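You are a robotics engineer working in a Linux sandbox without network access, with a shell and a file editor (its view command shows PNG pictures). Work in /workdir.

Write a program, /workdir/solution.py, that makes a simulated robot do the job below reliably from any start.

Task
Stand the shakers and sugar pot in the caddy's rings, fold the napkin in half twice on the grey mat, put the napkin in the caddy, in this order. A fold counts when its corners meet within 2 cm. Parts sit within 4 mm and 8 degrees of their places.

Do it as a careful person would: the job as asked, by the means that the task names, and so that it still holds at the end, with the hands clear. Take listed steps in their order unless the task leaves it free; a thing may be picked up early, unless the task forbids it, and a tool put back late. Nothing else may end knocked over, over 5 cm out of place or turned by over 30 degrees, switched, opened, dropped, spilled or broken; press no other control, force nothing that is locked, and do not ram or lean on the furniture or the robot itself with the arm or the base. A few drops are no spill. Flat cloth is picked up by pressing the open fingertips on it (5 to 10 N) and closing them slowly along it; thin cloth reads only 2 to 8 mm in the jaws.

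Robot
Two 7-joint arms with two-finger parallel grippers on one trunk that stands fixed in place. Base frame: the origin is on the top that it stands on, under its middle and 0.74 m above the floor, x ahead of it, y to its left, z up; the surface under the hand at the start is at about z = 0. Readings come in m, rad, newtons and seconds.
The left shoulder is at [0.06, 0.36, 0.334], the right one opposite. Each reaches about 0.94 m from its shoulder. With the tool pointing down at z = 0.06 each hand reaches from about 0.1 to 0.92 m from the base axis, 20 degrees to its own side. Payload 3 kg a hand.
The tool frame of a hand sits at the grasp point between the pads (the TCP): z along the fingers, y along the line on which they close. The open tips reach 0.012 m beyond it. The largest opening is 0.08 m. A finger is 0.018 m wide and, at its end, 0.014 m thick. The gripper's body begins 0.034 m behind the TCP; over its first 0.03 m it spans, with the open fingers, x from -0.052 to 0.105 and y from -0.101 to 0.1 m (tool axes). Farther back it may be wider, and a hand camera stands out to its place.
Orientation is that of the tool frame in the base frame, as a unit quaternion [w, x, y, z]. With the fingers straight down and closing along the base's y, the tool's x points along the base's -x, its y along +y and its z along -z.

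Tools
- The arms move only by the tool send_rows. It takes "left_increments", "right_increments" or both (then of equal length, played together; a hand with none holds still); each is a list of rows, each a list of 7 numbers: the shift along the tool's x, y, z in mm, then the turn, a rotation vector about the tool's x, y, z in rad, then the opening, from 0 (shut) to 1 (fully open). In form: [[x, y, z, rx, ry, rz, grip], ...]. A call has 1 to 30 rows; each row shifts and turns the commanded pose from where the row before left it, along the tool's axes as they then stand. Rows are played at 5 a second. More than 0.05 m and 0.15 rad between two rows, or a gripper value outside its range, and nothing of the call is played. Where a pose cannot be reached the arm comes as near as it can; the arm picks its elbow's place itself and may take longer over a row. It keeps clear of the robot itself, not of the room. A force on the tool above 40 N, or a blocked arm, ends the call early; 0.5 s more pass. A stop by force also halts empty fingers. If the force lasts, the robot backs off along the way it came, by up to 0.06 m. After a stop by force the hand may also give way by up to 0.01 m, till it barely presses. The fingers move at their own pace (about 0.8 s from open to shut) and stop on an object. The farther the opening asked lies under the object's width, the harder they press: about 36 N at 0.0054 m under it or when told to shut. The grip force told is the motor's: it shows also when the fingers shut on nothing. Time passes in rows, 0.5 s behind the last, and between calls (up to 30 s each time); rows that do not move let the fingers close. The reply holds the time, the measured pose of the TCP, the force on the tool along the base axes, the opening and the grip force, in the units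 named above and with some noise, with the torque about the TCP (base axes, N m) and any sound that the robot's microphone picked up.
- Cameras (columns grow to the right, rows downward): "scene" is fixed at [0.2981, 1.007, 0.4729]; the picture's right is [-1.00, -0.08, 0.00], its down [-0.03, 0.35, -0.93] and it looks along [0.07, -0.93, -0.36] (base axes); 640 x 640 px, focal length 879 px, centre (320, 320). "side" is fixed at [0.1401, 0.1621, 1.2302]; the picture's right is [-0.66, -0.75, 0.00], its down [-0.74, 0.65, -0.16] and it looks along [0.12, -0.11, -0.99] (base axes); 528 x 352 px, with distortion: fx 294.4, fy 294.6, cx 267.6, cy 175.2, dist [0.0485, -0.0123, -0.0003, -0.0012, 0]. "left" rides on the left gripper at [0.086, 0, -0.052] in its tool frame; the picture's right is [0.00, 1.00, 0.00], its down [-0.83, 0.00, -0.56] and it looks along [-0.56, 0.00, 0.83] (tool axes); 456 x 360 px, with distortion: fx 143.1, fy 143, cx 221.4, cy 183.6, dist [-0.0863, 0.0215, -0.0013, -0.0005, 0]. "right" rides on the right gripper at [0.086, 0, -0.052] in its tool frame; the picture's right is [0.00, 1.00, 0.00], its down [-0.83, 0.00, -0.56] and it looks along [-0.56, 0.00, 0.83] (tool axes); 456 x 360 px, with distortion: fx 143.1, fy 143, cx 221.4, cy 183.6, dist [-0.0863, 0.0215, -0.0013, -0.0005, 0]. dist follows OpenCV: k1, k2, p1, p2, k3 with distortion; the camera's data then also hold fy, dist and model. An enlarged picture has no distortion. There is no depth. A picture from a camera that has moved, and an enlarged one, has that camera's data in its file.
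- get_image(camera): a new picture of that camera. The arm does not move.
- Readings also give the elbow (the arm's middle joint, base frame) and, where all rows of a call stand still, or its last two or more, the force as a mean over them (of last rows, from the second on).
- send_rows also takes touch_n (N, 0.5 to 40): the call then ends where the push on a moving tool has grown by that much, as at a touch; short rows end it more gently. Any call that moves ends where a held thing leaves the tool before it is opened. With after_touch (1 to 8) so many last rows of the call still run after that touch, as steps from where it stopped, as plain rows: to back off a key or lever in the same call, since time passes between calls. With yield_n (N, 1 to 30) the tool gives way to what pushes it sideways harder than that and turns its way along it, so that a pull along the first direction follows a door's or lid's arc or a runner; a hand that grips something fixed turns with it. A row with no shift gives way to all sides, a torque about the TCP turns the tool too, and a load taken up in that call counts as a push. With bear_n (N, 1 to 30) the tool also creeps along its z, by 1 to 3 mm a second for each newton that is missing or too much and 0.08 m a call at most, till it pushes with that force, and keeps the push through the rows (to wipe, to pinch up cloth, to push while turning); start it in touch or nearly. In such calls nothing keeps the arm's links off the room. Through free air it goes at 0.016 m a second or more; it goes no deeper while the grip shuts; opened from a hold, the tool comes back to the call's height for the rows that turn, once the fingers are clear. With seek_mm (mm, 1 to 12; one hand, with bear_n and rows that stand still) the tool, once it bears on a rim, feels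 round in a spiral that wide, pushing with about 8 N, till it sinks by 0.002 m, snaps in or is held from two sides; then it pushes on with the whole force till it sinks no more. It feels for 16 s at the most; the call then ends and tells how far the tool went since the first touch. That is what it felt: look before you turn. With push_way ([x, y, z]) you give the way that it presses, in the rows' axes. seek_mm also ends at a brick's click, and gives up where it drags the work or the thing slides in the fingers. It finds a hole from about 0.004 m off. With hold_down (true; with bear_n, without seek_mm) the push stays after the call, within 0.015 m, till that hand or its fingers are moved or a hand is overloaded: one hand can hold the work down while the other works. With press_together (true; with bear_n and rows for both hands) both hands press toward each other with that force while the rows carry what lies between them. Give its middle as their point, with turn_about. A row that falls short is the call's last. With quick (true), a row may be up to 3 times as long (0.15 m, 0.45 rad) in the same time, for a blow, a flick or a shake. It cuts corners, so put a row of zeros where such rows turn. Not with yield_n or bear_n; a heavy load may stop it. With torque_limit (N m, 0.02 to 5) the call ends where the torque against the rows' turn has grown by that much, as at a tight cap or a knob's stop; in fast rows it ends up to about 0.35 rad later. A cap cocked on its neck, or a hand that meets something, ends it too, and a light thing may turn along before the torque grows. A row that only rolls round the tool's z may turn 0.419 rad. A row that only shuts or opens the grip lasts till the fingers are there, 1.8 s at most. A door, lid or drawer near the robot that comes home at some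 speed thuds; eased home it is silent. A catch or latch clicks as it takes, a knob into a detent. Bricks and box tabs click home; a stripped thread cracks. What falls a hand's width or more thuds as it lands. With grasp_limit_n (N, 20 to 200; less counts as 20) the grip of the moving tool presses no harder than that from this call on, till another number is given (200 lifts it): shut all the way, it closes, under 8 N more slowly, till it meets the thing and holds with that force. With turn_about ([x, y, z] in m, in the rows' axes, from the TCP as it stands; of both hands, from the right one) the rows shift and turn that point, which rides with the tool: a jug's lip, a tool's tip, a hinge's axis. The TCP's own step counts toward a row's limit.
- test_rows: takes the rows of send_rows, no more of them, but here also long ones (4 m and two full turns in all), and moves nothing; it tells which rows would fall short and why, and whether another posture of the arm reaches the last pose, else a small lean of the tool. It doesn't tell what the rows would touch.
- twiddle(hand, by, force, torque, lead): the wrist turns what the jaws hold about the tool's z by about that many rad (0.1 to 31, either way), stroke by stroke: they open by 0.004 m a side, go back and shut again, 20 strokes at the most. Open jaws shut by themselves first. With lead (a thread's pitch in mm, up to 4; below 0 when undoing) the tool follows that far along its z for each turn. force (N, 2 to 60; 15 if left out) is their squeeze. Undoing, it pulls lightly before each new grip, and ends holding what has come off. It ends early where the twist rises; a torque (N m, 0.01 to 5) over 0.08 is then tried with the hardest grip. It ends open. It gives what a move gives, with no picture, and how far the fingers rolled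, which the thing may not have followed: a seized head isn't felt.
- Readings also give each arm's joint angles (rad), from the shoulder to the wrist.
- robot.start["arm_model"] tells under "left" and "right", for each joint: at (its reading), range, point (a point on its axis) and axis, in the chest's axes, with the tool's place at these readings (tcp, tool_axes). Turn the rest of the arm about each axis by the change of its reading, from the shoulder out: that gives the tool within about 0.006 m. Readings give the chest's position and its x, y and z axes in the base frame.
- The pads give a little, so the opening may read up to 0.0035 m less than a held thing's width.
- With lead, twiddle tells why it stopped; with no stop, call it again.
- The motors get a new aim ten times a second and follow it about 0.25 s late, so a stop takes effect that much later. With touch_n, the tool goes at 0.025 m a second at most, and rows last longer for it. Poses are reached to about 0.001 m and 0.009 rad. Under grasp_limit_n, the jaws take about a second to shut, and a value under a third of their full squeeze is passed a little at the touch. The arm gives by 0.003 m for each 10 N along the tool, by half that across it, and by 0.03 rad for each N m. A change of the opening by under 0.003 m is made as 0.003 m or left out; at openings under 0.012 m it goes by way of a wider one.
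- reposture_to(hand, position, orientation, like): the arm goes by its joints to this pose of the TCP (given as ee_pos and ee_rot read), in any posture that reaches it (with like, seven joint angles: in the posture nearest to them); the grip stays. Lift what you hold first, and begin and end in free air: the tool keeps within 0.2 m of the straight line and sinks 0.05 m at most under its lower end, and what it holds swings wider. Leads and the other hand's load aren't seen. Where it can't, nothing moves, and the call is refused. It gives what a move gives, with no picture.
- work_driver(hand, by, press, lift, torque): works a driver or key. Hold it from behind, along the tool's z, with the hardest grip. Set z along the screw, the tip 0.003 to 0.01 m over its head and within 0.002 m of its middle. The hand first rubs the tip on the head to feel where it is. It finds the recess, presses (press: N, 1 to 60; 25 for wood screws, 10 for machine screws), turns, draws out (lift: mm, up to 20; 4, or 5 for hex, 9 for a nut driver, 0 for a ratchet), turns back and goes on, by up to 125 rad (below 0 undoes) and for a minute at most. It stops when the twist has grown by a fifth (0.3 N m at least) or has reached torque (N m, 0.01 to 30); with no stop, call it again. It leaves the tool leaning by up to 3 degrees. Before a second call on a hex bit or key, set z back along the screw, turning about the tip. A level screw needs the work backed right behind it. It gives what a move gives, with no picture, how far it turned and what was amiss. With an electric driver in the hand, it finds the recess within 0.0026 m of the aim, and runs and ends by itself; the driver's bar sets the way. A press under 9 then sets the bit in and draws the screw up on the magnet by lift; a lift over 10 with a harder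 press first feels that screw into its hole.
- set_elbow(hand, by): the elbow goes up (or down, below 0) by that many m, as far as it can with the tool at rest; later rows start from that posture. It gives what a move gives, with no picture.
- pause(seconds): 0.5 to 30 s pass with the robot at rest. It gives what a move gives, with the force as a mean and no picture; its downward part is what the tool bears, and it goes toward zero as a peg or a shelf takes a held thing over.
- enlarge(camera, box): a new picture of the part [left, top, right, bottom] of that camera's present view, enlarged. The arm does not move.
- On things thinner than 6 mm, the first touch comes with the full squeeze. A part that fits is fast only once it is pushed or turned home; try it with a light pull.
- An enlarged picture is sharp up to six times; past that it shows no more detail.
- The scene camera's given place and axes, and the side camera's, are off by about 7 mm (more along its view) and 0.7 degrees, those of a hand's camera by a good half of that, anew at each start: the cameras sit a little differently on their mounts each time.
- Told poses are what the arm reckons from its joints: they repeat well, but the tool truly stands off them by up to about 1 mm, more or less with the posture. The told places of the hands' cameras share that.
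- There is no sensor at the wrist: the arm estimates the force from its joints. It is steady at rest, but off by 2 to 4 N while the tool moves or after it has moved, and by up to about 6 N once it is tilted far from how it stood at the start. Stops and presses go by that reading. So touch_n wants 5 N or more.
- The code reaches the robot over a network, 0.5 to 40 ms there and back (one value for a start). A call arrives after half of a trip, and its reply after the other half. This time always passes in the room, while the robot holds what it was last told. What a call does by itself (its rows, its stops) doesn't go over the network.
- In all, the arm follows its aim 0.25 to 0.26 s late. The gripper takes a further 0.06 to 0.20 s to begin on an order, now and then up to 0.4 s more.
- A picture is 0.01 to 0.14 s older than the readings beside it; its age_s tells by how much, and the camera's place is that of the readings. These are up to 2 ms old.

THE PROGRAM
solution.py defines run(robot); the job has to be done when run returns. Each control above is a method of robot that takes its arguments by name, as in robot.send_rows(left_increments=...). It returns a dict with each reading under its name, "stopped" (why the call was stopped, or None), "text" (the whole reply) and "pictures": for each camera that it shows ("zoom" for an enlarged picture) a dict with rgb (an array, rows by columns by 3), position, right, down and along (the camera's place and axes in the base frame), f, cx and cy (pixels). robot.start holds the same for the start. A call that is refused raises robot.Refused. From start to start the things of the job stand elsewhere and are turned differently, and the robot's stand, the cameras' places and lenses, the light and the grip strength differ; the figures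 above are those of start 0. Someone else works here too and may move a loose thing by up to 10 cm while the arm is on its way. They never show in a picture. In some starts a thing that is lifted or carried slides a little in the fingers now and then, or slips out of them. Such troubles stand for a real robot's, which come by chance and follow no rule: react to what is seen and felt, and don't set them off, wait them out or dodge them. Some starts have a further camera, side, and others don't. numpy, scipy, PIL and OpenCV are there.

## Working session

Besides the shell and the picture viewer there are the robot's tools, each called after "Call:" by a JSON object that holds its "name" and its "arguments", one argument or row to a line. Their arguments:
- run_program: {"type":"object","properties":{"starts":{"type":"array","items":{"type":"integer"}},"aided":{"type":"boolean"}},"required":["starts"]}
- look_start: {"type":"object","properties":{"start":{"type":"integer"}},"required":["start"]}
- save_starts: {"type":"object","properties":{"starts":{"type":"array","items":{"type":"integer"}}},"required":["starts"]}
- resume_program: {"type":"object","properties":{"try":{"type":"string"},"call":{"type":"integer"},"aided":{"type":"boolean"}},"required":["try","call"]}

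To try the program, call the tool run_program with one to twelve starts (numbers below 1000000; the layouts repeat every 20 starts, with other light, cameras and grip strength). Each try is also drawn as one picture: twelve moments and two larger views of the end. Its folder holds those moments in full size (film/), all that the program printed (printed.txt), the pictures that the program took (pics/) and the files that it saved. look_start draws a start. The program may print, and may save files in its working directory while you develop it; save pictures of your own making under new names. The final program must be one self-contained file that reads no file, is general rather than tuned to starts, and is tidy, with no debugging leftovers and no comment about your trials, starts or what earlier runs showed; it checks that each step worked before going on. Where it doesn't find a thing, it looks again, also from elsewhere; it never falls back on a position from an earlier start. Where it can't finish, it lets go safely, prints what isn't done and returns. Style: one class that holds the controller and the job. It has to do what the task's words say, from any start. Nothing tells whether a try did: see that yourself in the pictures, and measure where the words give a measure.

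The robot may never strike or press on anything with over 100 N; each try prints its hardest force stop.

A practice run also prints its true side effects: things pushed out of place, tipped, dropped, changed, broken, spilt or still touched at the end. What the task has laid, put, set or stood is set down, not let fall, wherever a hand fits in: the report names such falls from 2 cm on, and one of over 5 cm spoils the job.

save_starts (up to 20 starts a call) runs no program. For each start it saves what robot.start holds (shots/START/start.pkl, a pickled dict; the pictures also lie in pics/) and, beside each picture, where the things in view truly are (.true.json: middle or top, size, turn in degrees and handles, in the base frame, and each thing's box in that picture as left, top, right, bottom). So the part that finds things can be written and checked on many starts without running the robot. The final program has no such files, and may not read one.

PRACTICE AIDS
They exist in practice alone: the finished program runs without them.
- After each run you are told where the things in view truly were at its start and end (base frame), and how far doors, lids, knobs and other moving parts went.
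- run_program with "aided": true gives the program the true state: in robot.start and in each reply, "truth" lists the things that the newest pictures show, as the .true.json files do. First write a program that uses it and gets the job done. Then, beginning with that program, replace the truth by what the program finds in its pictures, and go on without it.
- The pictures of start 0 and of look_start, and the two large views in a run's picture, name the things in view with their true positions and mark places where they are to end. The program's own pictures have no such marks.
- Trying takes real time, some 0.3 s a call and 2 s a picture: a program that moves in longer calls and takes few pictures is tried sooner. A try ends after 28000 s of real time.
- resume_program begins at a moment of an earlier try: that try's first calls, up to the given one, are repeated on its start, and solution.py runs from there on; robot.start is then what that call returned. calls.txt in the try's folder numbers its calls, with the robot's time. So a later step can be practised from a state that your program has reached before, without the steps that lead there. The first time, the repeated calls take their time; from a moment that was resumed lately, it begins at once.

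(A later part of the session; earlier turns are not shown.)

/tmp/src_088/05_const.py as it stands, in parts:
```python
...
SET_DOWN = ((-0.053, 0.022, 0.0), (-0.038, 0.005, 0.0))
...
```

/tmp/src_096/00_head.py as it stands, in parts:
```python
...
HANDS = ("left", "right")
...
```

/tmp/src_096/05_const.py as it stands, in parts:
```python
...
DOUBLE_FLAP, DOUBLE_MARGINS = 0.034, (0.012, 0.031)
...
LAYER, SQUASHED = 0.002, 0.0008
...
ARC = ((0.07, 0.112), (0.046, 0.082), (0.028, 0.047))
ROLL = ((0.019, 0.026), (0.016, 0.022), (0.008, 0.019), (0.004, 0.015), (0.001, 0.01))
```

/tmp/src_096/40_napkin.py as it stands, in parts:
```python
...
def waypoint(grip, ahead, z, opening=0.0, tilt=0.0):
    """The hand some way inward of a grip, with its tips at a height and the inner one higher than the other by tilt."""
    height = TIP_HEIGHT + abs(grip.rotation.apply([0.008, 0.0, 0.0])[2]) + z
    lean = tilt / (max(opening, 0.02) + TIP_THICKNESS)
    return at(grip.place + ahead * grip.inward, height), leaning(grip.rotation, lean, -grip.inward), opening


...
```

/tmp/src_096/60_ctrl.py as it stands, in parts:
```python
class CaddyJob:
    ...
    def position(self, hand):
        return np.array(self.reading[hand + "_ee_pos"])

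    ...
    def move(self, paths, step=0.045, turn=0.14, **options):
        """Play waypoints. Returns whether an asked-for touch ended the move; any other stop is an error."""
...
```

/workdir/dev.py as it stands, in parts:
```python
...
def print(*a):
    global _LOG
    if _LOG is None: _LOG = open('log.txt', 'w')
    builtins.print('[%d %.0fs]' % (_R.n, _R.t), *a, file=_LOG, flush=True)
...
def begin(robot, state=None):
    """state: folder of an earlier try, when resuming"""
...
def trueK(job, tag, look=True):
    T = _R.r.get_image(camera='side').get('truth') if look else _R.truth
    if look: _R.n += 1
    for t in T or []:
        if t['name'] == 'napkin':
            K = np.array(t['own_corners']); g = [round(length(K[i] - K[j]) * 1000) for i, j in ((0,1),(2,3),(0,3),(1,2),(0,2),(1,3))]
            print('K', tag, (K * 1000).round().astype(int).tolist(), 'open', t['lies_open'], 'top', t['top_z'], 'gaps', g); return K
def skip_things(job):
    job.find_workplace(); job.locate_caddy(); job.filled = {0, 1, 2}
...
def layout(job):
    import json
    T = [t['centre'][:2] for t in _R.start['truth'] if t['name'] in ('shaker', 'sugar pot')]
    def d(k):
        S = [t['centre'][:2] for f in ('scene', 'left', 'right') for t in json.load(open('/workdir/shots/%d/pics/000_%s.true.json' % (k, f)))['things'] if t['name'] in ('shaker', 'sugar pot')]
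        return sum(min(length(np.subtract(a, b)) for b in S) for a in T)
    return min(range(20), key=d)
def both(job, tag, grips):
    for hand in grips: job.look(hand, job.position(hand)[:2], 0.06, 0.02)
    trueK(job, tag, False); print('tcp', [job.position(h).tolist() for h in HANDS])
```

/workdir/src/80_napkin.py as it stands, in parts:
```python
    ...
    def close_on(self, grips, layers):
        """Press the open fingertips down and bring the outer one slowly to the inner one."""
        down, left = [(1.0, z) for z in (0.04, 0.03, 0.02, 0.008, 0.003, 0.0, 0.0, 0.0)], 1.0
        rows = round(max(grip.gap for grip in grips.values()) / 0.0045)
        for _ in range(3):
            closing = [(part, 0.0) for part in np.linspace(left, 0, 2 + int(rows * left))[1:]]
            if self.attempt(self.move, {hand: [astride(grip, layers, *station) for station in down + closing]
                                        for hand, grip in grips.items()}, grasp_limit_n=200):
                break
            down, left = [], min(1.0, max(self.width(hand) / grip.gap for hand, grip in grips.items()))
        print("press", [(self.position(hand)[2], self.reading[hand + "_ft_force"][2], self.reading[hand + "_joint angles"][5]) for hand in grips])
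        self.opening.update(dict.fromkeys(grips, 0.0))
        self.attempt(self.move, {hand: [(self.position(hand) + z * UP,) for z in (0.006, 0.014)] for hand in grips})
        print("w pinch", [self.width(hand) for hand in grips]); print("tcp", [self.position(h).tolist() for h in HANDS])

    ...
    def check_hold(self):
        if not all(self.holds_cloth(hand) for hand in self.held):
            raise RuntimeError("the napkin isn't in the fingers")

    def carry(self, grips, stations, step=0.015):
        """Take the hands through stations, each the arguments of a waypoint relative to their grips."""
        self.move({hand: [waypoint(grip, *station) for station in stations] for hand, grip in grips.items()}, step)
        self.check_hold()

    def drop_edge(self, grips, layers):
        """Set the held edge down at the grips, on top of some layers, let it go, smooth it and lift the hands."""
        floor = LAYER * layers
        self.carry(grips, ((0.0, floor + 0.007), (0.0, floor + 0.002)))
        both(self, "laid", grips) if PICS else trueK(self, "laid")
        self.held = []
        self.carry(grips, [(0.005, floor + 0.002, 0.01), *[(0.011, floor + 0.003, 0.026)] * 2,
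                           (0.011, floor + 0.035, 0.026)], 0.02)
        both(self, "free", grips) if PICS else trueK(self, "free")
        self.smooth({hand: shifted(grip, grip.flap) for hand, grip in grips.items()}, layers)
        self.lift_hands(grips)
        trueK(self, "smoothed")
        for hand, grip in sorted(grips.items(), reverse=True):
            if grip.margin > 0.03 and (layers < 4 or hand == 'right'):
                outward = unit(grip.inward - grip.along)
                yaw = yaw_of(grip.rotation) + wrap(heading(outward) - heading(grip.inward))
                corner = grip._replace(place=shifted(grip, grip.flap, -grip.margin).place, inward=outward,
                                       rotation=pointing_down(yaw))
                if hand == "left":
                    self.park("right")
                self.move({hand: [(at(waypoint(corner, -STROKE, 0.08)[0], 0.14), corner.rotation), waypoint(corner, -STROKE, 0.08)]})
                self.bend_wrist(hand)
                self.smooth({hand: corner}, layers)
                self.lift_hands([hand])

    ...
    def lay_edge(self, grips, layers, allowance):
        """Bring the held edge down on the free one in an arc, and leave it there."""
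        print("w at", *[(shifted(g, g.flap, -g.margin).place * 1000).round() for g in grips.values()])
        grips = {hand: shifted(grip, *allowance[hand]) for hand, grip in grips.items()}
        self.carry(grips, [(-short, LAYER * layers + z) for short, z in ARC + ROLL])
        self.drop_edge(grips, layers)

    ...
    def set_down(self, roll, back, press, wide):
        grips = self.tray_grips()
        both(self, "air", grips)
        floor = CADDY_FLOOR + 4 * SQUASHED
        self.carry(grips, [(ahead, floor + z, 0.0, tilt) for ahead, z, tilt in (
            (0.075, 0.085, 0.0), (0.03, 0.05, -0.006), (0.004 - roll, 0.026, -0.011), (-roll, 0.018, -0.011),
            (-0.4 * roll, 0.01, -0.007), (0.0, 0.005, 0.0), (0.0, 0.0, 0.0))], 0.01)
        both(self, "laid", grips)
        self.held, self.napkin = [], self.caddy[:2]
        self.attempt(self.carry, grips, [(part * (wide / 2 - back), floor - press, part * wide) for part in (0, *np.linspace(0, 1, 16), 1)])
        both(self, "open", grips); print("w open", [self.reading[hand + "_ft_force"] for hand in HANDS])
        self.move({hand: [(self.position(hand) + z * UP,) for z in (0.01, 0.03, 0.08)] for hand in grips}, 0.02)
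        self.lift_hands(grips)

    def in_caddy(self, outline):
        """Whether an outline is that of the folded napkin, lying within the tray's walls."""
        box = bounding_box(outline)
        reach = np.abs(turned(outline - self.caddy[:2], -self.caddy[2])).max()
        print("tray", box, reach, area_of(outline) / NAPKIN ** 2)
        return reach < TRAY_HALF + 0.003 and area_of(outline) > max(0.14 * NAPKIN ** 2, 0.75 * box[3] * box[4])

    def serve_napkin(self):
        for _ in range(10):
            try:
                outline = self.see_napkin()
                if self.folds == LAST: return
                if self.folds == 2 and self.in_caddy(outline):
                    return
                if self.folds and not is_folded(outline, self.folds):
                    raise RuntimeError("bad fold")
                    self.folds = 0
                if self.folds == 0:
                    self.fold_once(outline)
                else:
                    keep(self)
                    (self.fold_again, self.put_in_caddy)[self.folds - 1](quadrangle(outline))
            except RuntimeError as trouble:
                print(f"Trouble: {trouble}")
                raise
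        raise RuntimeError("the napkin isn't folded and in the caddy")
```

```bash
cd /workdir; python3 s3.py 097; python3 s5.py 097 | cut -c1-260; grep -h "K \|w at\|w aim" runs/097_start12/log.txt | head -24 | cut -c1-130
```

```text
097  0 |1 aim(-1 0) w2.2 (6 12 24)(6 4 12) |2 aim(-2 3) w2.2 (-7 58 5)(0 42 15)(-2 0 5)(0 3 5)
097  2 |1 aim(-1 -1) w2.2 (4 3 16)(5 4 10) |2 aim(-4 2) w1.9 (-5 57 5)(-3 40 14)(-1 15 13)(0 15 12)
097  3 |1 aim(-3 1) w2.2 (-2 7 17)(-4 5 9) |2 aim(-7 3) w2.5 (-10 53 7)(-11 45 6)(-11 -7 19)(-10 -6 17)
097  4 |1 aim(0 0) w2.0 (1 8 15)(-1 8 8) |2 aim(-1 2) w2.0 (-6 58 2)(-7 52 3)(-10 -21 21)(-9 -22 15)
097  5 |1 aim(-2 0) w2.2 (1 7 21)(3 5 10) |2 aim(-2 6) w2.3 (-6 50 2)(-9 39 19)(-11 -11 13)(-9 -8 13)
097  6 |1 aim(-1 1) w2.2 (5 10 24)(3 3 11) |2 aim(-7 2) w2.2 (-9 57 9)(-7 42 14)(-11 0 17)(-10 2 17)
097  7 |1 aim(-1 1) w2.1 (3 18 23)(2 7 11) |2 aim(5 0) w1.8 (-3 56 10)(-8 18 13)(-14 -19 1)(-11 -16 1)
097  8 |1 aim(0 1) w2.4 (0 4 14)(-3 5 7) |2 aim(-2 5) w2.1 (-7 60 2)(-8 68 3)(-5 -13 4)(-5 -15 4)
097  9 |1 aim(1 0) w1.9 (1 4 17)(2 4 10) |2 aim(-2 0) w2.2 (-12 71 3)(-6 17 15)(-1 7 11)(0 6 8)
097 10 |1 aim(0 3) w2.3 (1 9 23)(2 5 11) |2 aim(-2 4) w2.3 (-7 51 5)(-8 17 18)(-6 0 17)(-6 2 18)
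097 11 |1 aim(1 1) w2.1 (-1 3 11)(0 6 8) |2 aim(-4 5) w9.3 (-10 66 13)(2 18 15)(3 5 13)(3 4 13)
097 12 |1 aim(-1 3) w2.4 (9 3 14)(10 6 10) |2 aim(4 2) w2.4 (-16 72 10)(-1 33 10)(2 21 8)(4 22 7)
097_start0 aim (596 -119) (586 -276) at (421 -122) (411 -279) C,D-aim (-5 4 5) (-2 6 5) A (251 -284 10)  pinch 2.3 2.5  pin 19.7 2.6 0.2 19.5 4.5 0.1  pin 17.1 6.6 0.2
    mid:(-2 -3 10) lai:(-3 -5 7)(12 5 31)(50 14 16) fre:(-3 -5 7)(-8 17 9)(21 11 31) smo:(0 -6 8)(-6 13 1)(8 4 12) see:(1 -4 7)(-5 15 1)(9 5 11)
097_start2 aim (594 -125) (579 -267) at (427 -136) (412 -278) C,D-aim (2 6 12) (0 -4 11) A (249 -281 10)  pinch 6.7 3.5  pin 19.8 2.9 0.2 19.8 4.8 0.2  pin 17.2 6.0 0.2
    mid:(-3 3 10) lai:(-4 0 5)(42 22 25)(48 -6 23) fre:(-6 2 6)(-13 17 5)(14 -8 18) smo:(-3 0 4)(-11 18 1)(12 -9 3) see:(-1 1 5)(-9 20 1)(14 -8 1)
097_start3 aim (599 -131) (584 -275) at (425 -139) (410 -283) C,D-aim (-8 -5 17) (1 1 9) A (250 -287 9)  pinch 2.7 2.9  pin 19.9 3.7 0.2 19.6 3.1 0.1  pin 16.9 4.7 0.2
    mid:(0 -2 8) lai:(1 -3 4)(17 -23 8)(56 9 15) fre:(0 -4 3)(18 -28 9)(11 -6 9) smo:(2 -3 2)(19 -29 7)(12 -6 6) see:(4 -1 1)(23 -27 7)(15 -4 2)
097_start4 aim (597 -139) (577 -295) at (434 -140) (414 -295) C,D-aim (-9 -5 15) (1 10 10) A (243 -280 8)  pinch 2.4 2.7  pin 19.7 1.8 0.3 19.6 4.0 0.1  pin 17.3 5.0 0.2
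    mid:(0 -1 8) lai:(1 -2 4)(21 -9 41)(35 19 27) fre:(0 -3 1)(-1 -20 1)(11 18 6) smo:(2 -4 1)(1 -21 1)(9 7 6) see:(4 -2 1)(4 -20 1)(11 2 5)
097_start5 aim (593 -120) (584 -276) at (431 -145) (422 -302) C,D-aim (-14 -8 13) (0 8 4) A (248 -280 9)  pinch 8.2 2.4  pin 19.7 4.5 0.3 19.6 3.3 0.2  pin 17.0 3.5 0.2
    mid:(-4 -1 9) lai:(-2 -2 2)(4 17 7)(41 18 21) fre:(-2 -4 2)(7 -14 3)(4 7 14) smo:(1 -5 1)(11 -18 4)(9 4 17) see:(4 -4 2)(14 -16 3)(10 3 16)
097_start6 aim (593 -138) (582 -272) at (433 -161) (421 -295) C,D-aim (-13 -1 17) (-1 1 6) A (248 -284 9)  pinch 3.4 2.5  pin 20.0 3.6 0.3 19.8 3.9 0.2  pin 17.2 2.3 0.2
    mid:(-1 -2 8) lai:(-4 -2 5)(24 -6 23)(50 8 21) fre:(-6 -1 2)(6 -6 4)(16 7 27) smo:(-3 -1 3)(10 -8 4)(10 0 22) see:(-1 0 1)(22 -8 1)(5 -4 9)
097_start7 aim (596 -122) (581 -281) at (452 -132) (437 -291) C,D-aim (-15 -10 1) (-1 19 13) A (253 -285 10)  pinch 8.6 2.6  pin 20.1 3.2 0.3 19.5 3.0 0.2  pin 17.0 4.1 0.2
    mid:(-21 -2 10) lai:(-23 -2 8)(11 30 11)(35 22 27) fre:(-24 -1 9)(10 29 3)(14 21 15) smo:(-22 -1 9)(11 28 2)(14 14 8) see:(-21 1 9)(11 26 2)(15 14 5)
097_start8 aim (593 -125) (579 -280) at (428 -134) (414 -288) C,D-aim (-7 -5 4) (3 10 1) A (250 -285 10)  pinch 2.1 4.5  pin 19.9 1.7 0.2 19.5 5.9 0.2  pin 16.5 5.0 0.2
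    mid:(3 -3 10) lai:(-1 -6 2)(45 -8 23)(39 12 7) fre:(-7 -5 3)(54 -7 20)(50 14 5) smo:(-3 -6 2)(-9 -9 2)(-10 20 11) see:(-1 -4 2)(-7 -7 2)(-9 21 12)
097_start9 aim (596 -120) (583 -271) at (430 -129) (418 -280) C,D-aim (-2 0 8) (1 1 5) A (248 -282 10)  pinch 2.2 2.5  pin 20.5 3.0 0.2 20.0 3.2 0.2  pin 16.9 7.1 0.2
    mid:(-1 -3 10) lai:(2 -2 4)(26 -11 35)(50 13 21) fre:(1 -4 3)(0 -11 5)(14 7 19) smo:(4 -5 3)(4 -14 2)(14 -4 14) see:(7 -3 3)(6 -13 1)(16 -3 14)
097_start10 aim (593 -119) (585 -269) at (428 -132) (420 -282) C,D-aim (-8 -4 18) (2 1 4) A (254 -286 8)  pinch 2.3 2.6  pin 19.9 3.3 0.2 19.8 1.2 0.2  pin 16.8 6.8 0.2
    mid:(-1 -4 8) lai:(3 -7 3)(10 -7 23)(52 13 18) fre:(1 -7 2)(5 -16 1)(4 4 15) smo:(4 -8 2)(7 -18 1)(6 -2 12) see:(5 -6 2)(9 -17 1)(7 0 11)
097_start11 aim (595 -142) (572 -278) at (440 -155) (417 -292) C,D-aim (-3 5 13) (-2 -2 2) A (245 -283 10)  pinch 2.7 3.0  pin 19.9 1.1 0.3 19.3 2.4 0.1  pin 17.7 3.5 0.2
    mid:(4 -3 10) lai:(3 -4 4)(22 0 30)(52 6 15) fre:(2 -5 2)(0 2 7)(18 0 21) smo:(2 -4 1)(3 2 6)(15 -5 14) see:(2 -1 2)(4 5 6)(14 -3 14)
097_start12 aim (595 -143) (579 -270) at (433 -147) (417 -274) C,D-aim (4 17 7) (-5 -5 12) A (249 -282 10)  pinch 2.4 3.1  pin 19.7 5.5 0.3 19.7 2.9 0.2  pin 16.9 5.2 0.2
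    mid:(-4 -2 10) lai:(-4 -5 4)(41 14 17)(31 2 28) fre:(-4 -6 2)(-7 8 14)(9 2 13) smo:(-2 -6 1)(-10 8 10)(10 -7 3) see:(0 -4 1)(-10 8 9)(11 -11 1)
[22 37s] K seen0 [[219, 187, 1], [190, 31, 1], [351, 22, 1], [353, 205, 1]] open 0.3 top 0.043 gaps [159, 183, 135, 161, 211, 238]
[28 50s] K laid [[304, -68, 5], [255, -399, 1], [502, -424, 0], [525, -125, 1]] open 0.75 top 0.024 gaps [335, 300, 228, 248, 407,
[30 52s] K free [[305, -70, 5], [256, -401, 1], [503, -439, 1], [526, -128, 1]] open 0.76 top 0.024 gaps [335, 312, 229, 250, 419,
[33 58s] K smoothed [[305, -70, 5], [256, -401, 1], [503, -441, 1], [526, -128, 1]] open 0.77 top 0.023 gaps [335, 314, 229, 250, 
[35 61s] K seen0 [[305, -70, 5], [256, -401, 1], [503, -441, 1], [526, -128, 1]] open 0.77 top 0.023 gaps [335, 314, 229, 250, 421
[42 77s] K seen0 [[286, -21, 2], [236, -357, 1], [482, -402, 1], [607, -96, 1]] open 0.89 top 0.021 gaps [340, 331, 330, 250, 428,
[51 97s] K laid [[269, -348, 4], [289, -40, 1], [622, -43, 5], [613, -349, 5]] open 0.94 top 0.018 gaps [309, 306, 344, 333, 467, 
[53 99s] K free [[273, -364, 13], [289, -40, 1], [622, -43, 5], [611, -362, 14]] open 0.97 top 0.014 gaps [325, 319, 338, 333, 474
[56 106s] K smoothed [[274, -371, 11], [289, -41, 1], [623, -45, 5], [610, -371, 13]] open 0.97 top 0.014 gaps [330, 326, 336, 334
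[59 113s] K seen0 [[274, -371, 11], [289, -41, 1], [623, -45, 5], [610, -371, 13]] open 0.97 top 0.014 gaps [330, 326, 336, 334, 4
[63 119s] K aimed [[274, -371, 11], [289, -41, 1], [623, -45, 5], [610, -371, 13]] open 0.97 top 0.014 gaps [330, 326, 336, 334, 4
[63 119s] w aim [290. -44.] [619. -47.]
[66 125s] K held [[274, -371, 11], [297, -64, 10], [609, -60, 14], [610, -371, 13]] open 0.88 top 0.032 gaps [308, 311, 336, 312, 
[69 129s] K mid [[245, -278, 11], [263, -108, 111], [572, -104, 113], [579, -270, 13]] open 0.56 top 0.134 gaps [198, 194, 334, 30
[69 129s] w at [ 247. -285.] [ 579. -275.]
[72 134s] K laid [[245, -283, 11], [252, -237, 12], [563, -203, 10], [579, -269, 13]] open 0.46 top 0.025 gaps [47, 68, 334, 313, 
[74 135s] K free [[248, -287, 10], [256, -282, 14], [578, -242, 10], [579, -269, 13]] open 0.47 top 0.026 gaps [10, 27, 332, 324, 
[77 142s] K smoothed [[247, -284, 10], [255, -281, 10], [581, -254, 8], [577, -270, 12]] open 0.47 top 0.019 gaps [9, 17, 330, 327
[88 173s] K seen1 [[249, -282, 10], [257, -279, 10], [583, -253, 7], [574, -275, 12]] open 0.47 top 0.018 gaps [9, 24, 325, 327, 3
[91 178s] K aimed [[249, -282, 10], [257, -279, 10], [583, -253, 7], [574, -275, 12]] open 0.47 top 0.018 gaps [9, 24, 325, 327, 3
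[91 178s] w aim [ 595. -143.] [ 579. -270.]
[94 184s] K held [[250, -279, 10], [258, -277, 10], [552, -248, 21], [545, -256, 36]] open 0.43 top 0.036 gaps [8, 18, 297, 296, 3
[96 189s] K mid [[413, -276, 10], [421, -274, 10], [542, -249, 122], [530, -259, 132]] open 0.27 top 0.137 gaps [8, 19, 170, 167, 
[96 189s] w at [ 433. -147.] [ 417. -274.]
```

```bash
cd /workdir; python3 s3.py 096; cat rv.py; grep -n "pic \|\] K" runs/096_start0/log.txt | tail -32 | cut -c1-60
```

```text
096  0 |1 aim(1 0) w2.2 (8 15 23)(3 10 9) |2 aim(-4 3) w8.3 (-6 45 3)(-2 47 6)(-5 -12 17)(-6 -9 18)
096  3 |1 aim(-1 0) w2.2 (2 4 14)(1 4 8) |2 aim(-1 2) w2.2 (-7 43 3)(-7 51 3)(-11 62 3)(-13 67 3)
096  5 |1 aim(-2 1) w2.2 (3 7 13)(3 9 8) |2 aim(-4 7) w1.9 (-16 47 15)(-8 4 15)(0 -7 13)(-1 -5 14)
096  7 |1 aim(-1 2) w2.1 (4 6 15)(2 7 10) |2 aim(-1 4) w2.1 (-14 42 2)(-8 49 2)(-11 -13 17)(-7 -16 16)
096  9 |1 aim(0 1) w2.2 (6 8 10)(8 10 7) |2 aim(0 3) w2.2 (-5 43 7)(-6 5 29)(-1 -12 14)(-1 -10 13)
096 11 |1 aim(1 0) w2.1 (4 -2 13)(6 0 11) |2 aim(-2 2) w2.1 (-11 32 26)(-14 13 48)(-3 -20 17)(-2 -17 17)
from lib import *
import re
# rv.py cols size tag[:k] runs... : raw picture logged just before the k-th (default last) line 'K tag'
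cols,size=int(sys.argv[1]),int(sys.argv[2]); ims=[]
for run in sorted(sum([glob.glob('/workdir/runs/'+a) for a in sys.argv[4:]],[]),key=lambda d:(d[:17],int(d.split('start')[1]))):
    run=run.split('/')[-1]; L=open(f'/workdir/runs/{run}/log.txt').read().split('\n')
    for spec in sys.argv[3].split(','):
        tag,k,back=(spec.split(':')+['-1','1'][len(spec.split(':'))-1:])
        idx=[i for i,l in enumerate(L) if 'K '+tag in l]
        if not idx: ims.append(np.zeros((9,9,3),np.uint8)); continue
        n=[int(re.match(r'\[(\d+)',l).group(1)) for l in L[:idx[int(k)]] if '   pic ' in l][-int(back)]
        v=P(run,n); im=np.uint8(v['rgb']).copy()
        m=cloth_mask(v); ys,xs=np.nonzero(largest_blob(m))
        for t in v['picture'].get('truth') or []:
            if t['name']=='napkin':
                for j,p in enumerate(project(v,np.array(t['own_corners']))): cv2.circle(im,tuple(np.int32(np.clip(p,-999,9999))),max(2,im.shape[0]//150),[(255,0,255),(255,0,0),(0,0,255),(0,160,0)][j],-1)
        if len(xs): im=im[max(0,ys.min()-12):ys.max()+12,max(0,xs.min()-12):xs.max()+12]
        s=size/max(im.shape[:2]); im=cv2.resize(im,None,fx=s,fy=s,interpolation=cv2.INTER_AREA)
        cv2.putText(im,run[9:]+':%d'%n,(3,12),0,.45,(255,255,255)); ims.append(im)
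save(ims,cols)
19:[32 58s] K smoothed [[296, -74, 6], [261, -409, 1], [502,
20:[34 60s]    pic right look_from_above look
21:[34 60s] K seen0 [[296, -74, 6], [261, -409, 1], [502, -4
24:[41 76s]    pic right look_from_above look
25:[41 76s] K seen0 [[277, -36, 2], [244, -376, 1], [491, -4
32:[50 97s] K laid [[270, -348, 3], [288, -40, 1], [618, -48
33:[52 99s] K free [[271, -362, 14], [288, -39, 1], [618, -4
35:[55 106s] K smoothed [[271, -369, 12], [288, -40, 1], [61
36:[58 112s]    pic right look_from_above look
37:[58 112s] K seen0 [[271, -369, 12], [288, -40, 1], [618, 
39:[59 112s] KEEP
40:[61 117s]    pic left aim look
42:[62 117s]    pic right aim look
44:[62 117s] K aimed [[271, -369, 12], [288, -40, 1], [618, 
49:[65 123s]    pic left both look
50:[66 123s]    pic right both look
51:[66 123s] K held [[271, -369, 12], [299, -56, 11], [609, 
53:[68 126s]    pic left corners_near look
55:[69 126s]    pic right corners_near look
57:[69 126s] K mid [[265, -273, 12], [298, -105, 111], [609,
58:[71 129s]    pic left lay_edge look
59:[72 129s]    pic right lay_edge look
61:[72 129s] K low [[265, -275, 12], [285, -197, 52], [594, 
63:[75 132s]    pic left both look
64:[76 132s]    pic right both look
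65:[76 132s] K laid [[265, -275, 12], [283, -223, 4], [594, 
67:[78 133s]    pic left both look
68:[79 133s]    pic right both look
69:[79 133s] K free [[265, -276, 12], [277, -263, 23], [598,
72:[82 140s] K smoothed [[266, -274, 10], [272, -270, 8], [5
75:[93 169s]    pic right look_from_above look
76:[93 169s] K seen1 [[266, -272, 10], [272, -268, 9], [594,
```

```bash
cd /workdir; python3 rv.py 6 300 held:-1:2,laid:-1:2,free:-1:2,held:-1:1,laid:-1:1,free:-1:1 096_start0 096_start5 096_start7 096_start9
```

```text
(no output)
```

View /workdir/v/m.png

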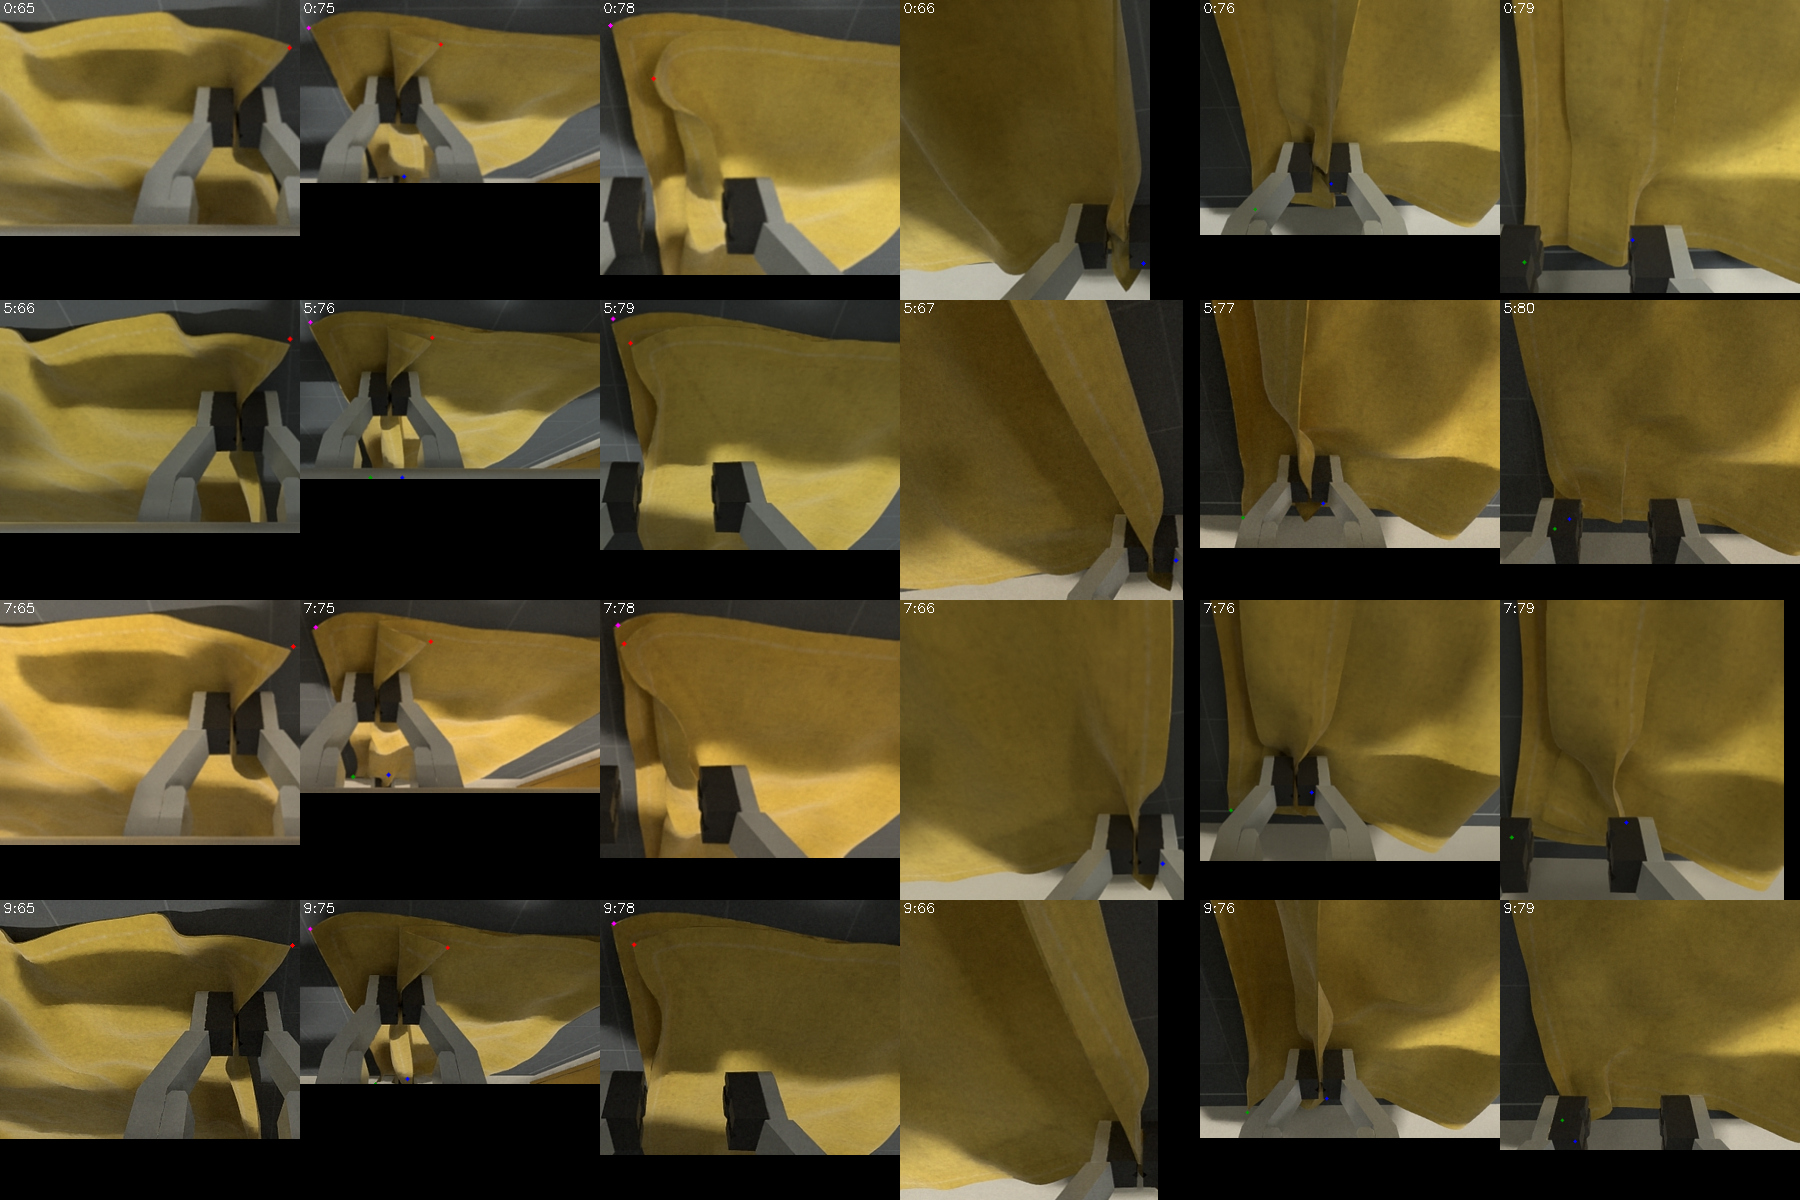

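```bash
cd /workdir; grep -h VAR runs/095_start*/log.txt | sort | uniq -c | head; for s in 0 2 3 4 5 6 7 8 9 10 11 12; do grep -h VAR runs/095_start$s/log.txt | cut -d']' -f2 | tr '\n' ' '; python3 s4.py 095_start$s 2>/dev/null| head -7 | grep "aimed\|air\|laid\|seen2" | tr -s ' ' | tr '\n' ' '; echo; done | cut -c1-330
```

```text
      1 [0 0s] VAR 0.036 0.008 0.05 0.002
      1 [0 0s] VAR 0.036 0.008 0.06 0.0
      1 [0 0s] VAR 0.036 0.008 0.06 0.002
      1 [0 0s] VAR 0.036 0.018 0.05 0.002
      1 [0 0s] VAR 0.036 0.018 0.06 0.0
      1 [0 0s] VAR 0.036 0.018 0.06 0.002
      1 [0 0s] VAR 0.046 0.008 0.05 0.002
      1 [0 0s] VAR 0.046 0.008 0.06 0.0
      1 [0 0s] VAR 0.046 0.008 0.06 0.002
      1 [0 0s] VAR 0.046 0.018 0.05 0.002
 VAR 0.036 0.008 0.05 0.002  aimed (-18 -16 1) (-12 -12 4) (-10 -17 1) (-10 -14 14) 15  air (-13 -8 -51) (-11 -5 -40) (-14 -12 -38) (-13 -11 -24) 27  laid (-17 -12 5) (-25 -8 6) (-26 -12 6) (-16 -12 11) 11  seen2 (-38 -8 6) (-47 -4 6) (-48 -7 6) (-41 -10 11) 10 
 VAR 0.046 0.008 0.06 0.002  aimed (-18 -1 3) (-12 1 4) (-11 -16 1) (-8 2 9) 19  air (-12 20 -68) (-5 7 -38) (-9 -15 -37) (-8 4 -24) 46  laid (17 17 5) (-23 7 6) (-23 -17 6) (-14 1 12) 52  seen2 (-10 19 6) (-57 12 6) (-52 -17 6) (-46 5 9) 55 
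 VAR 0.036 0.018 0.06 0.0  aimed (-7 -14 1) (-2 -16 2) (-20 8 1) (-6 0 11) 29  air (-2 -12 -35) (-7 -11 -28) (-18 10 -35) (-12 0 -23) 27  laid (-14 -14 6) (-13 -10 10) (-27 9 11) (-15 -2 12) 26  seen2 (-50 -14 6) (-40 -10 8) (-60 9 7) (-48 -5 12) 27 
 VAR 0.046 0.018 0.05 0.002  aimed (-18 3 1) (-13 4 2) (-13 -14 1) (-8 10 12) 26  air (-26 37 -79) (-25 31 -67) (-12 -13 -12) (-32 38 -31) 84  laid (23 36 6) (3 29 5) (-9 -14 6) (-42 33 7) 65  seen2 (2 35 6) (-18 29 5) (-40 -16 6) (-64 31 10) 66 
 VAR 0.036 0.008 0.06 0.002 
 VAR 0.046 0.008 0.06 0.0  aimed (-15 -1 1) (-9 2 2) (-18 -13 2) (-8 -1 14) 19  air (-16 19 -42) (-15 14 -35) (-8 -13 -31) (-10 1 -23) 34  laid (-32 17 6) (-25 13 6) (-16 -13 6) (-12 0 9) 34  seen2 (-37 18 6) (-30 13 6) (-23 -12 6) (-22 -1 7) 33 
 VAR 0.036 0.018 0.05 0.002  aimed (-20 7 2) (-14 9 3) (-12 -20 2) (-6 -10 9) 29  air (-17 14 -35) (-15 18 -33) (-14 -13 -36) (-9 -5 -26) 31  laid (-28 13 6) (-24 16 7) (-23 -17 6) (-13 -7 7) 33  seen2 (-58 18 6) (-52 19 7) (-46 -16 6) (-49 -7 6) 36 
 VAR 0.046 0.018 0.06 0.002  aimed (-20 -6 1) (-14 -6 2) (-15 -16 14) (-8 -11 8) 17  air (-13 -1 -48) (-9 2 -40) (-12 -8 -38) (-8 -6 -28) 22  laid (-35 0 6) (-26 2 7) (-25 -9 10) (-15 -7 8) 21  seen2 (-63 -1 6) (-57 1 7) (-57 -10 8) (-44 -10 8) 21 
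 VAR 0.036 0.008 0.06 0.0  aimed (-6 -6 1) (1 -1 2) (-17 -16 1) (0 -17 2) 23  air (-11 2 -40) (-10 10 -34) (-11 0 -48) (-11 -14 -24) 27  laid (-28 4 8) (-24 10 8) (-31 0 6) (-14 -14 6) 26  seen2 (-31 4 6) (-31 11 7) (-42 -6 6) (-20 -15 6) 28 
 VAR 0.046 0.008 0.05 0.002  aimed (-10 -17 5) (-3 -15 6) (-21 -13 9) (-14 14 15) 32  air (-11 -13 -38) (-9 -13 -26) (-17 -11 -36) (-22 14 -18) 35  laid (-23 -14 6) (-13 -13 7) (-27 -13 6) (-25 13 14) 29  seen2 (-48 -13 7) (-38 -14 8) (-52 -14 8) (-50 13 15) 30 
 VAR 0.036 0.018 0.06 0.002  aimed (-19 -14 3) (-11 -9 4) (-18 4 2) (-3 -21 6) 29  air (-11 -5 -54) (-8 -2 -42) (-11 11 -40) (-14 -17 -23) 33  laid (-36 -3 10) (-28 -3 11) (-26 10 18) (-15 -18 6) 32  seen2 (-62 -3 10) (-54 -5 9) (-55 7 13) (-40 -21 9) 32 
 VAR 0.046 0.018 0.06 0.0  aimed (-18 -6 4) (-10 -3 4) (-18 -15 1) (-2 -15 2) 18  air (-20 8 -61) (-24 18 -41) (-22 -1 -45) (-10 -12 -26) 41  laid (-3 5 5) (-36 13 6) (-38 -2 6) (-14 -13 7) 35  seen2 (-30 6 6) (-64 14 6) (-64 -5 6) (-42 -13 8) 36 
```

```bash
cd /workdir; python3 rv.py 6 260 air:-1:1,laid:-1:1,open:-1:1,seen2:-1:1,seen2:0:1,seen1:0:1 097_start0 097_start4 097_start9 097_start10
```

```text
(no output)
```

View /workdir/v/m.png

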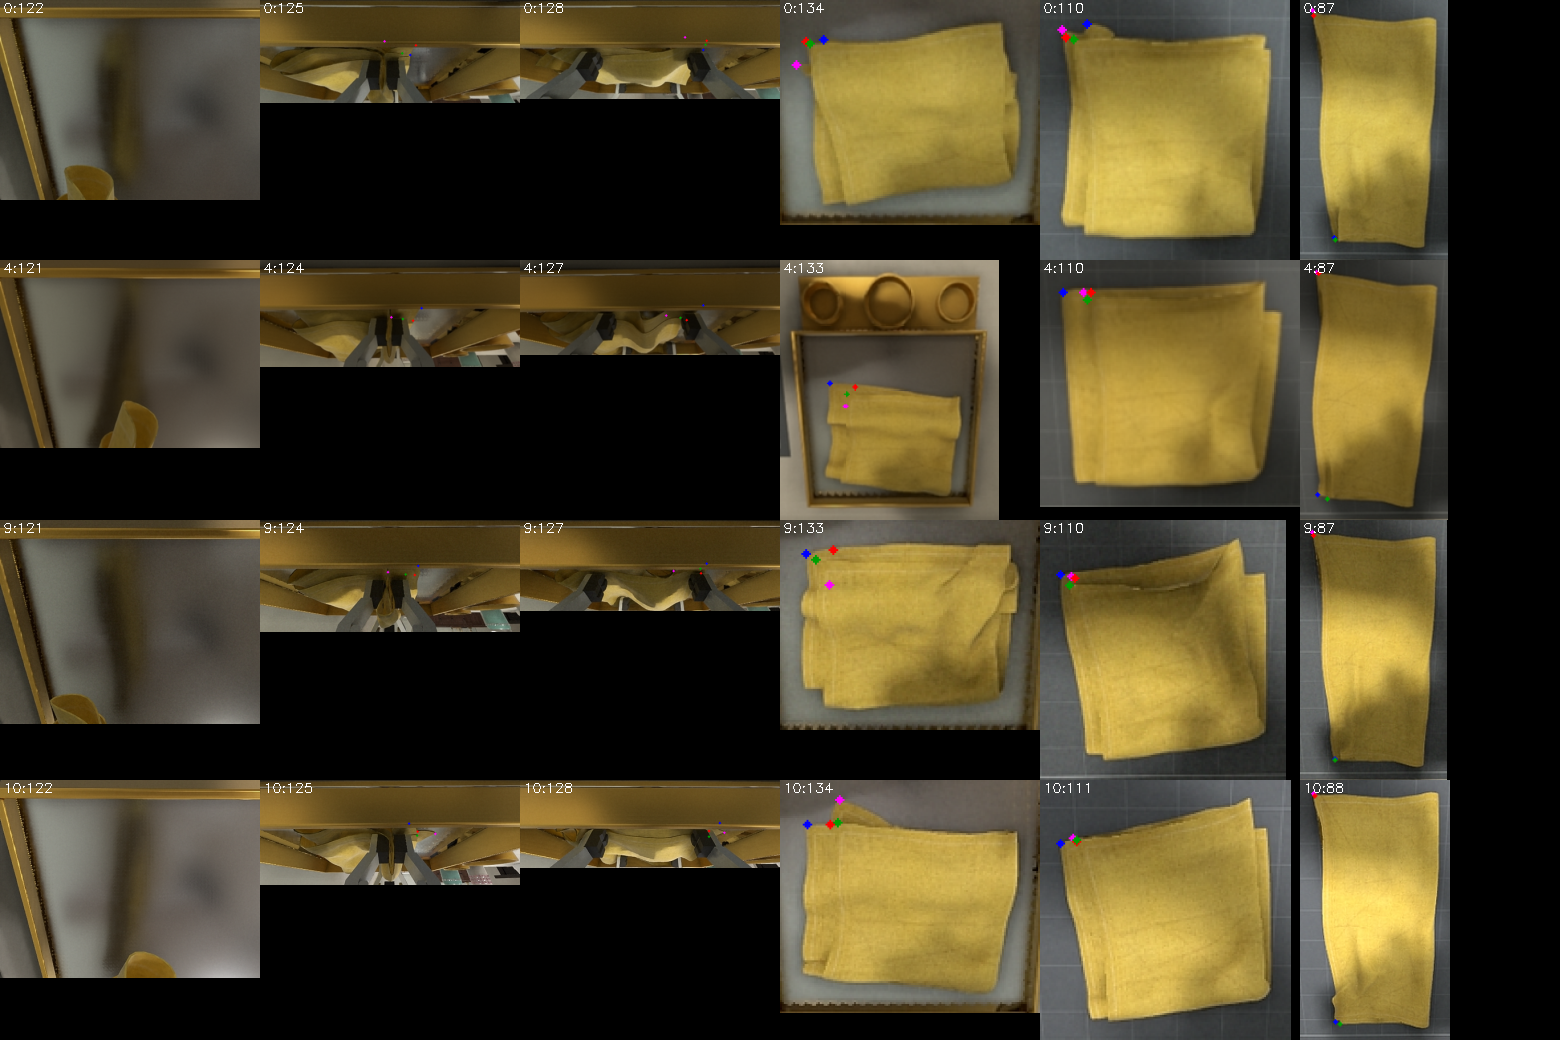

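```bash
cd /workdir; cat > /tmp/ed.py <<'EOF'
p='/workdir/src/80_napkin.py'; s=open(p).read()
s=s.replace('''        self.carry(grips, [(-short, LAYER * layers + z) for short, z in ARC + ROLL])
''','''        ways = {hand: LANDING if hand == "right" and layers == 2 else [(*x, 0.0) for x in ARC + ROLL] for hand in grips}
        self.move({hand: [waypoint(grip, -short, LAYER * layers + z, 0.0, tilt) for short, z, tilt in ways[hand]]
                   for hand, grip in grips.items()}, 0.015)
        self.check_hold()
''')
s=s.replace('''        both(self, "air", grips)''','''        trueK(self, "air"); print('tcp', [self.position(h).tolist() for h in HANDS])''')
s=s.replace('''        both(self, "laid", grips)
''','''        trueK(self, "laid"); print('tcp', [self.position(h).tolist() for h in HANDS])
''')
s=s.replace('''        both(self, "open", grips); ''','''        trueK(self, "open"); print('tcp', [self.position(h).tolist() for h in HANDS]); ''')
s=s.replace('''                    raise RuntimeError("bad fold")
                    self.folds = 0''','''                    print("bad fold")''')
s=s.replace('''        both(self, "laid", grips) if PICS else trueK(self, "laid")''','''        both(self, "laid", ["right"]) if PICS and layers == 2 else trueK(self, "laid")''')
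s=s.replace('''        both(self, "free", grips) if PICS else trueK(self, "free")''','''        trueK(self, "free")''')
s=s.replace("rows = round(max(grip.gap for grip in grips.values()) / 0.0045)","rows = round(max(grip.gap for grip in grips.values()) / (0.0045 if layers < 4 else SPEED))")
s=s.replace("                if self.folds == 2 and self.in_caddy(outline):","                if self.folds == 2 and (self.in_caddy(outline) or self.napkin[1] > 0):")
open(p,'w').write(s)
EOF
python3 /tmp/ed.py
cat > e.py <<'EOF'
PICS = True; LAST = 3
@guarded
def run(robot):
    global FOLD_MARGINS, DOUBLE_FLAP, DOUBLE_MARGINS, TRANSFER, BIAS1, BIAS2, PIN, SET_DOWN, LANDING, SPEED
    job = begin(robot); k = [0, 2, 3, 4, 5, 6, 7, 8, 9, 10, 11, 12].index(layout(job))
    BIAS1 = {"left": (.009, -.007), "right": (-.004, -.005)}; BIAS2 = {"left": (.014, .001), "right": (.011, -.001)}
    FOLD_MARGINS = (.04, .04); PIN = .0015; DOUBLE_FLAP = .036; DOUBLE_MARGINS = (.012, .04)
    LANDING = [[(*x, t) for x, t in zip(ARC + ROLL, (0, -.008, -.015, -.017, -.017, -.016, -.014, -.008))],
               [(.07, .112, 0), (.052, .075, -.01), (.04, .04, -.017), (.03, .022, -.016), (.02, .016, -.015), (.01, .012, -.014), (.004, .01, -.012), (.001, .008, -.008)],
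               [(.07, .112, 0), (.052, .075, 0), (.045, .04, 0), (.038, .018, 0), (.025, .013, 0), (.012, .012, 0), (.005, .011, 0), (.001, .008, 0)]][k % 3]
    SPEED = (.0045, .011)[k % 2]
    TRANSFER = (.018, .022, .005, .08); SET_DOWN = (.01, .015, .002); print("VAR", k % 3, SPEED)
    skip_things(job); job.serve_napkin()
EOF
sh mk.sh
```

```text
(no output)
```

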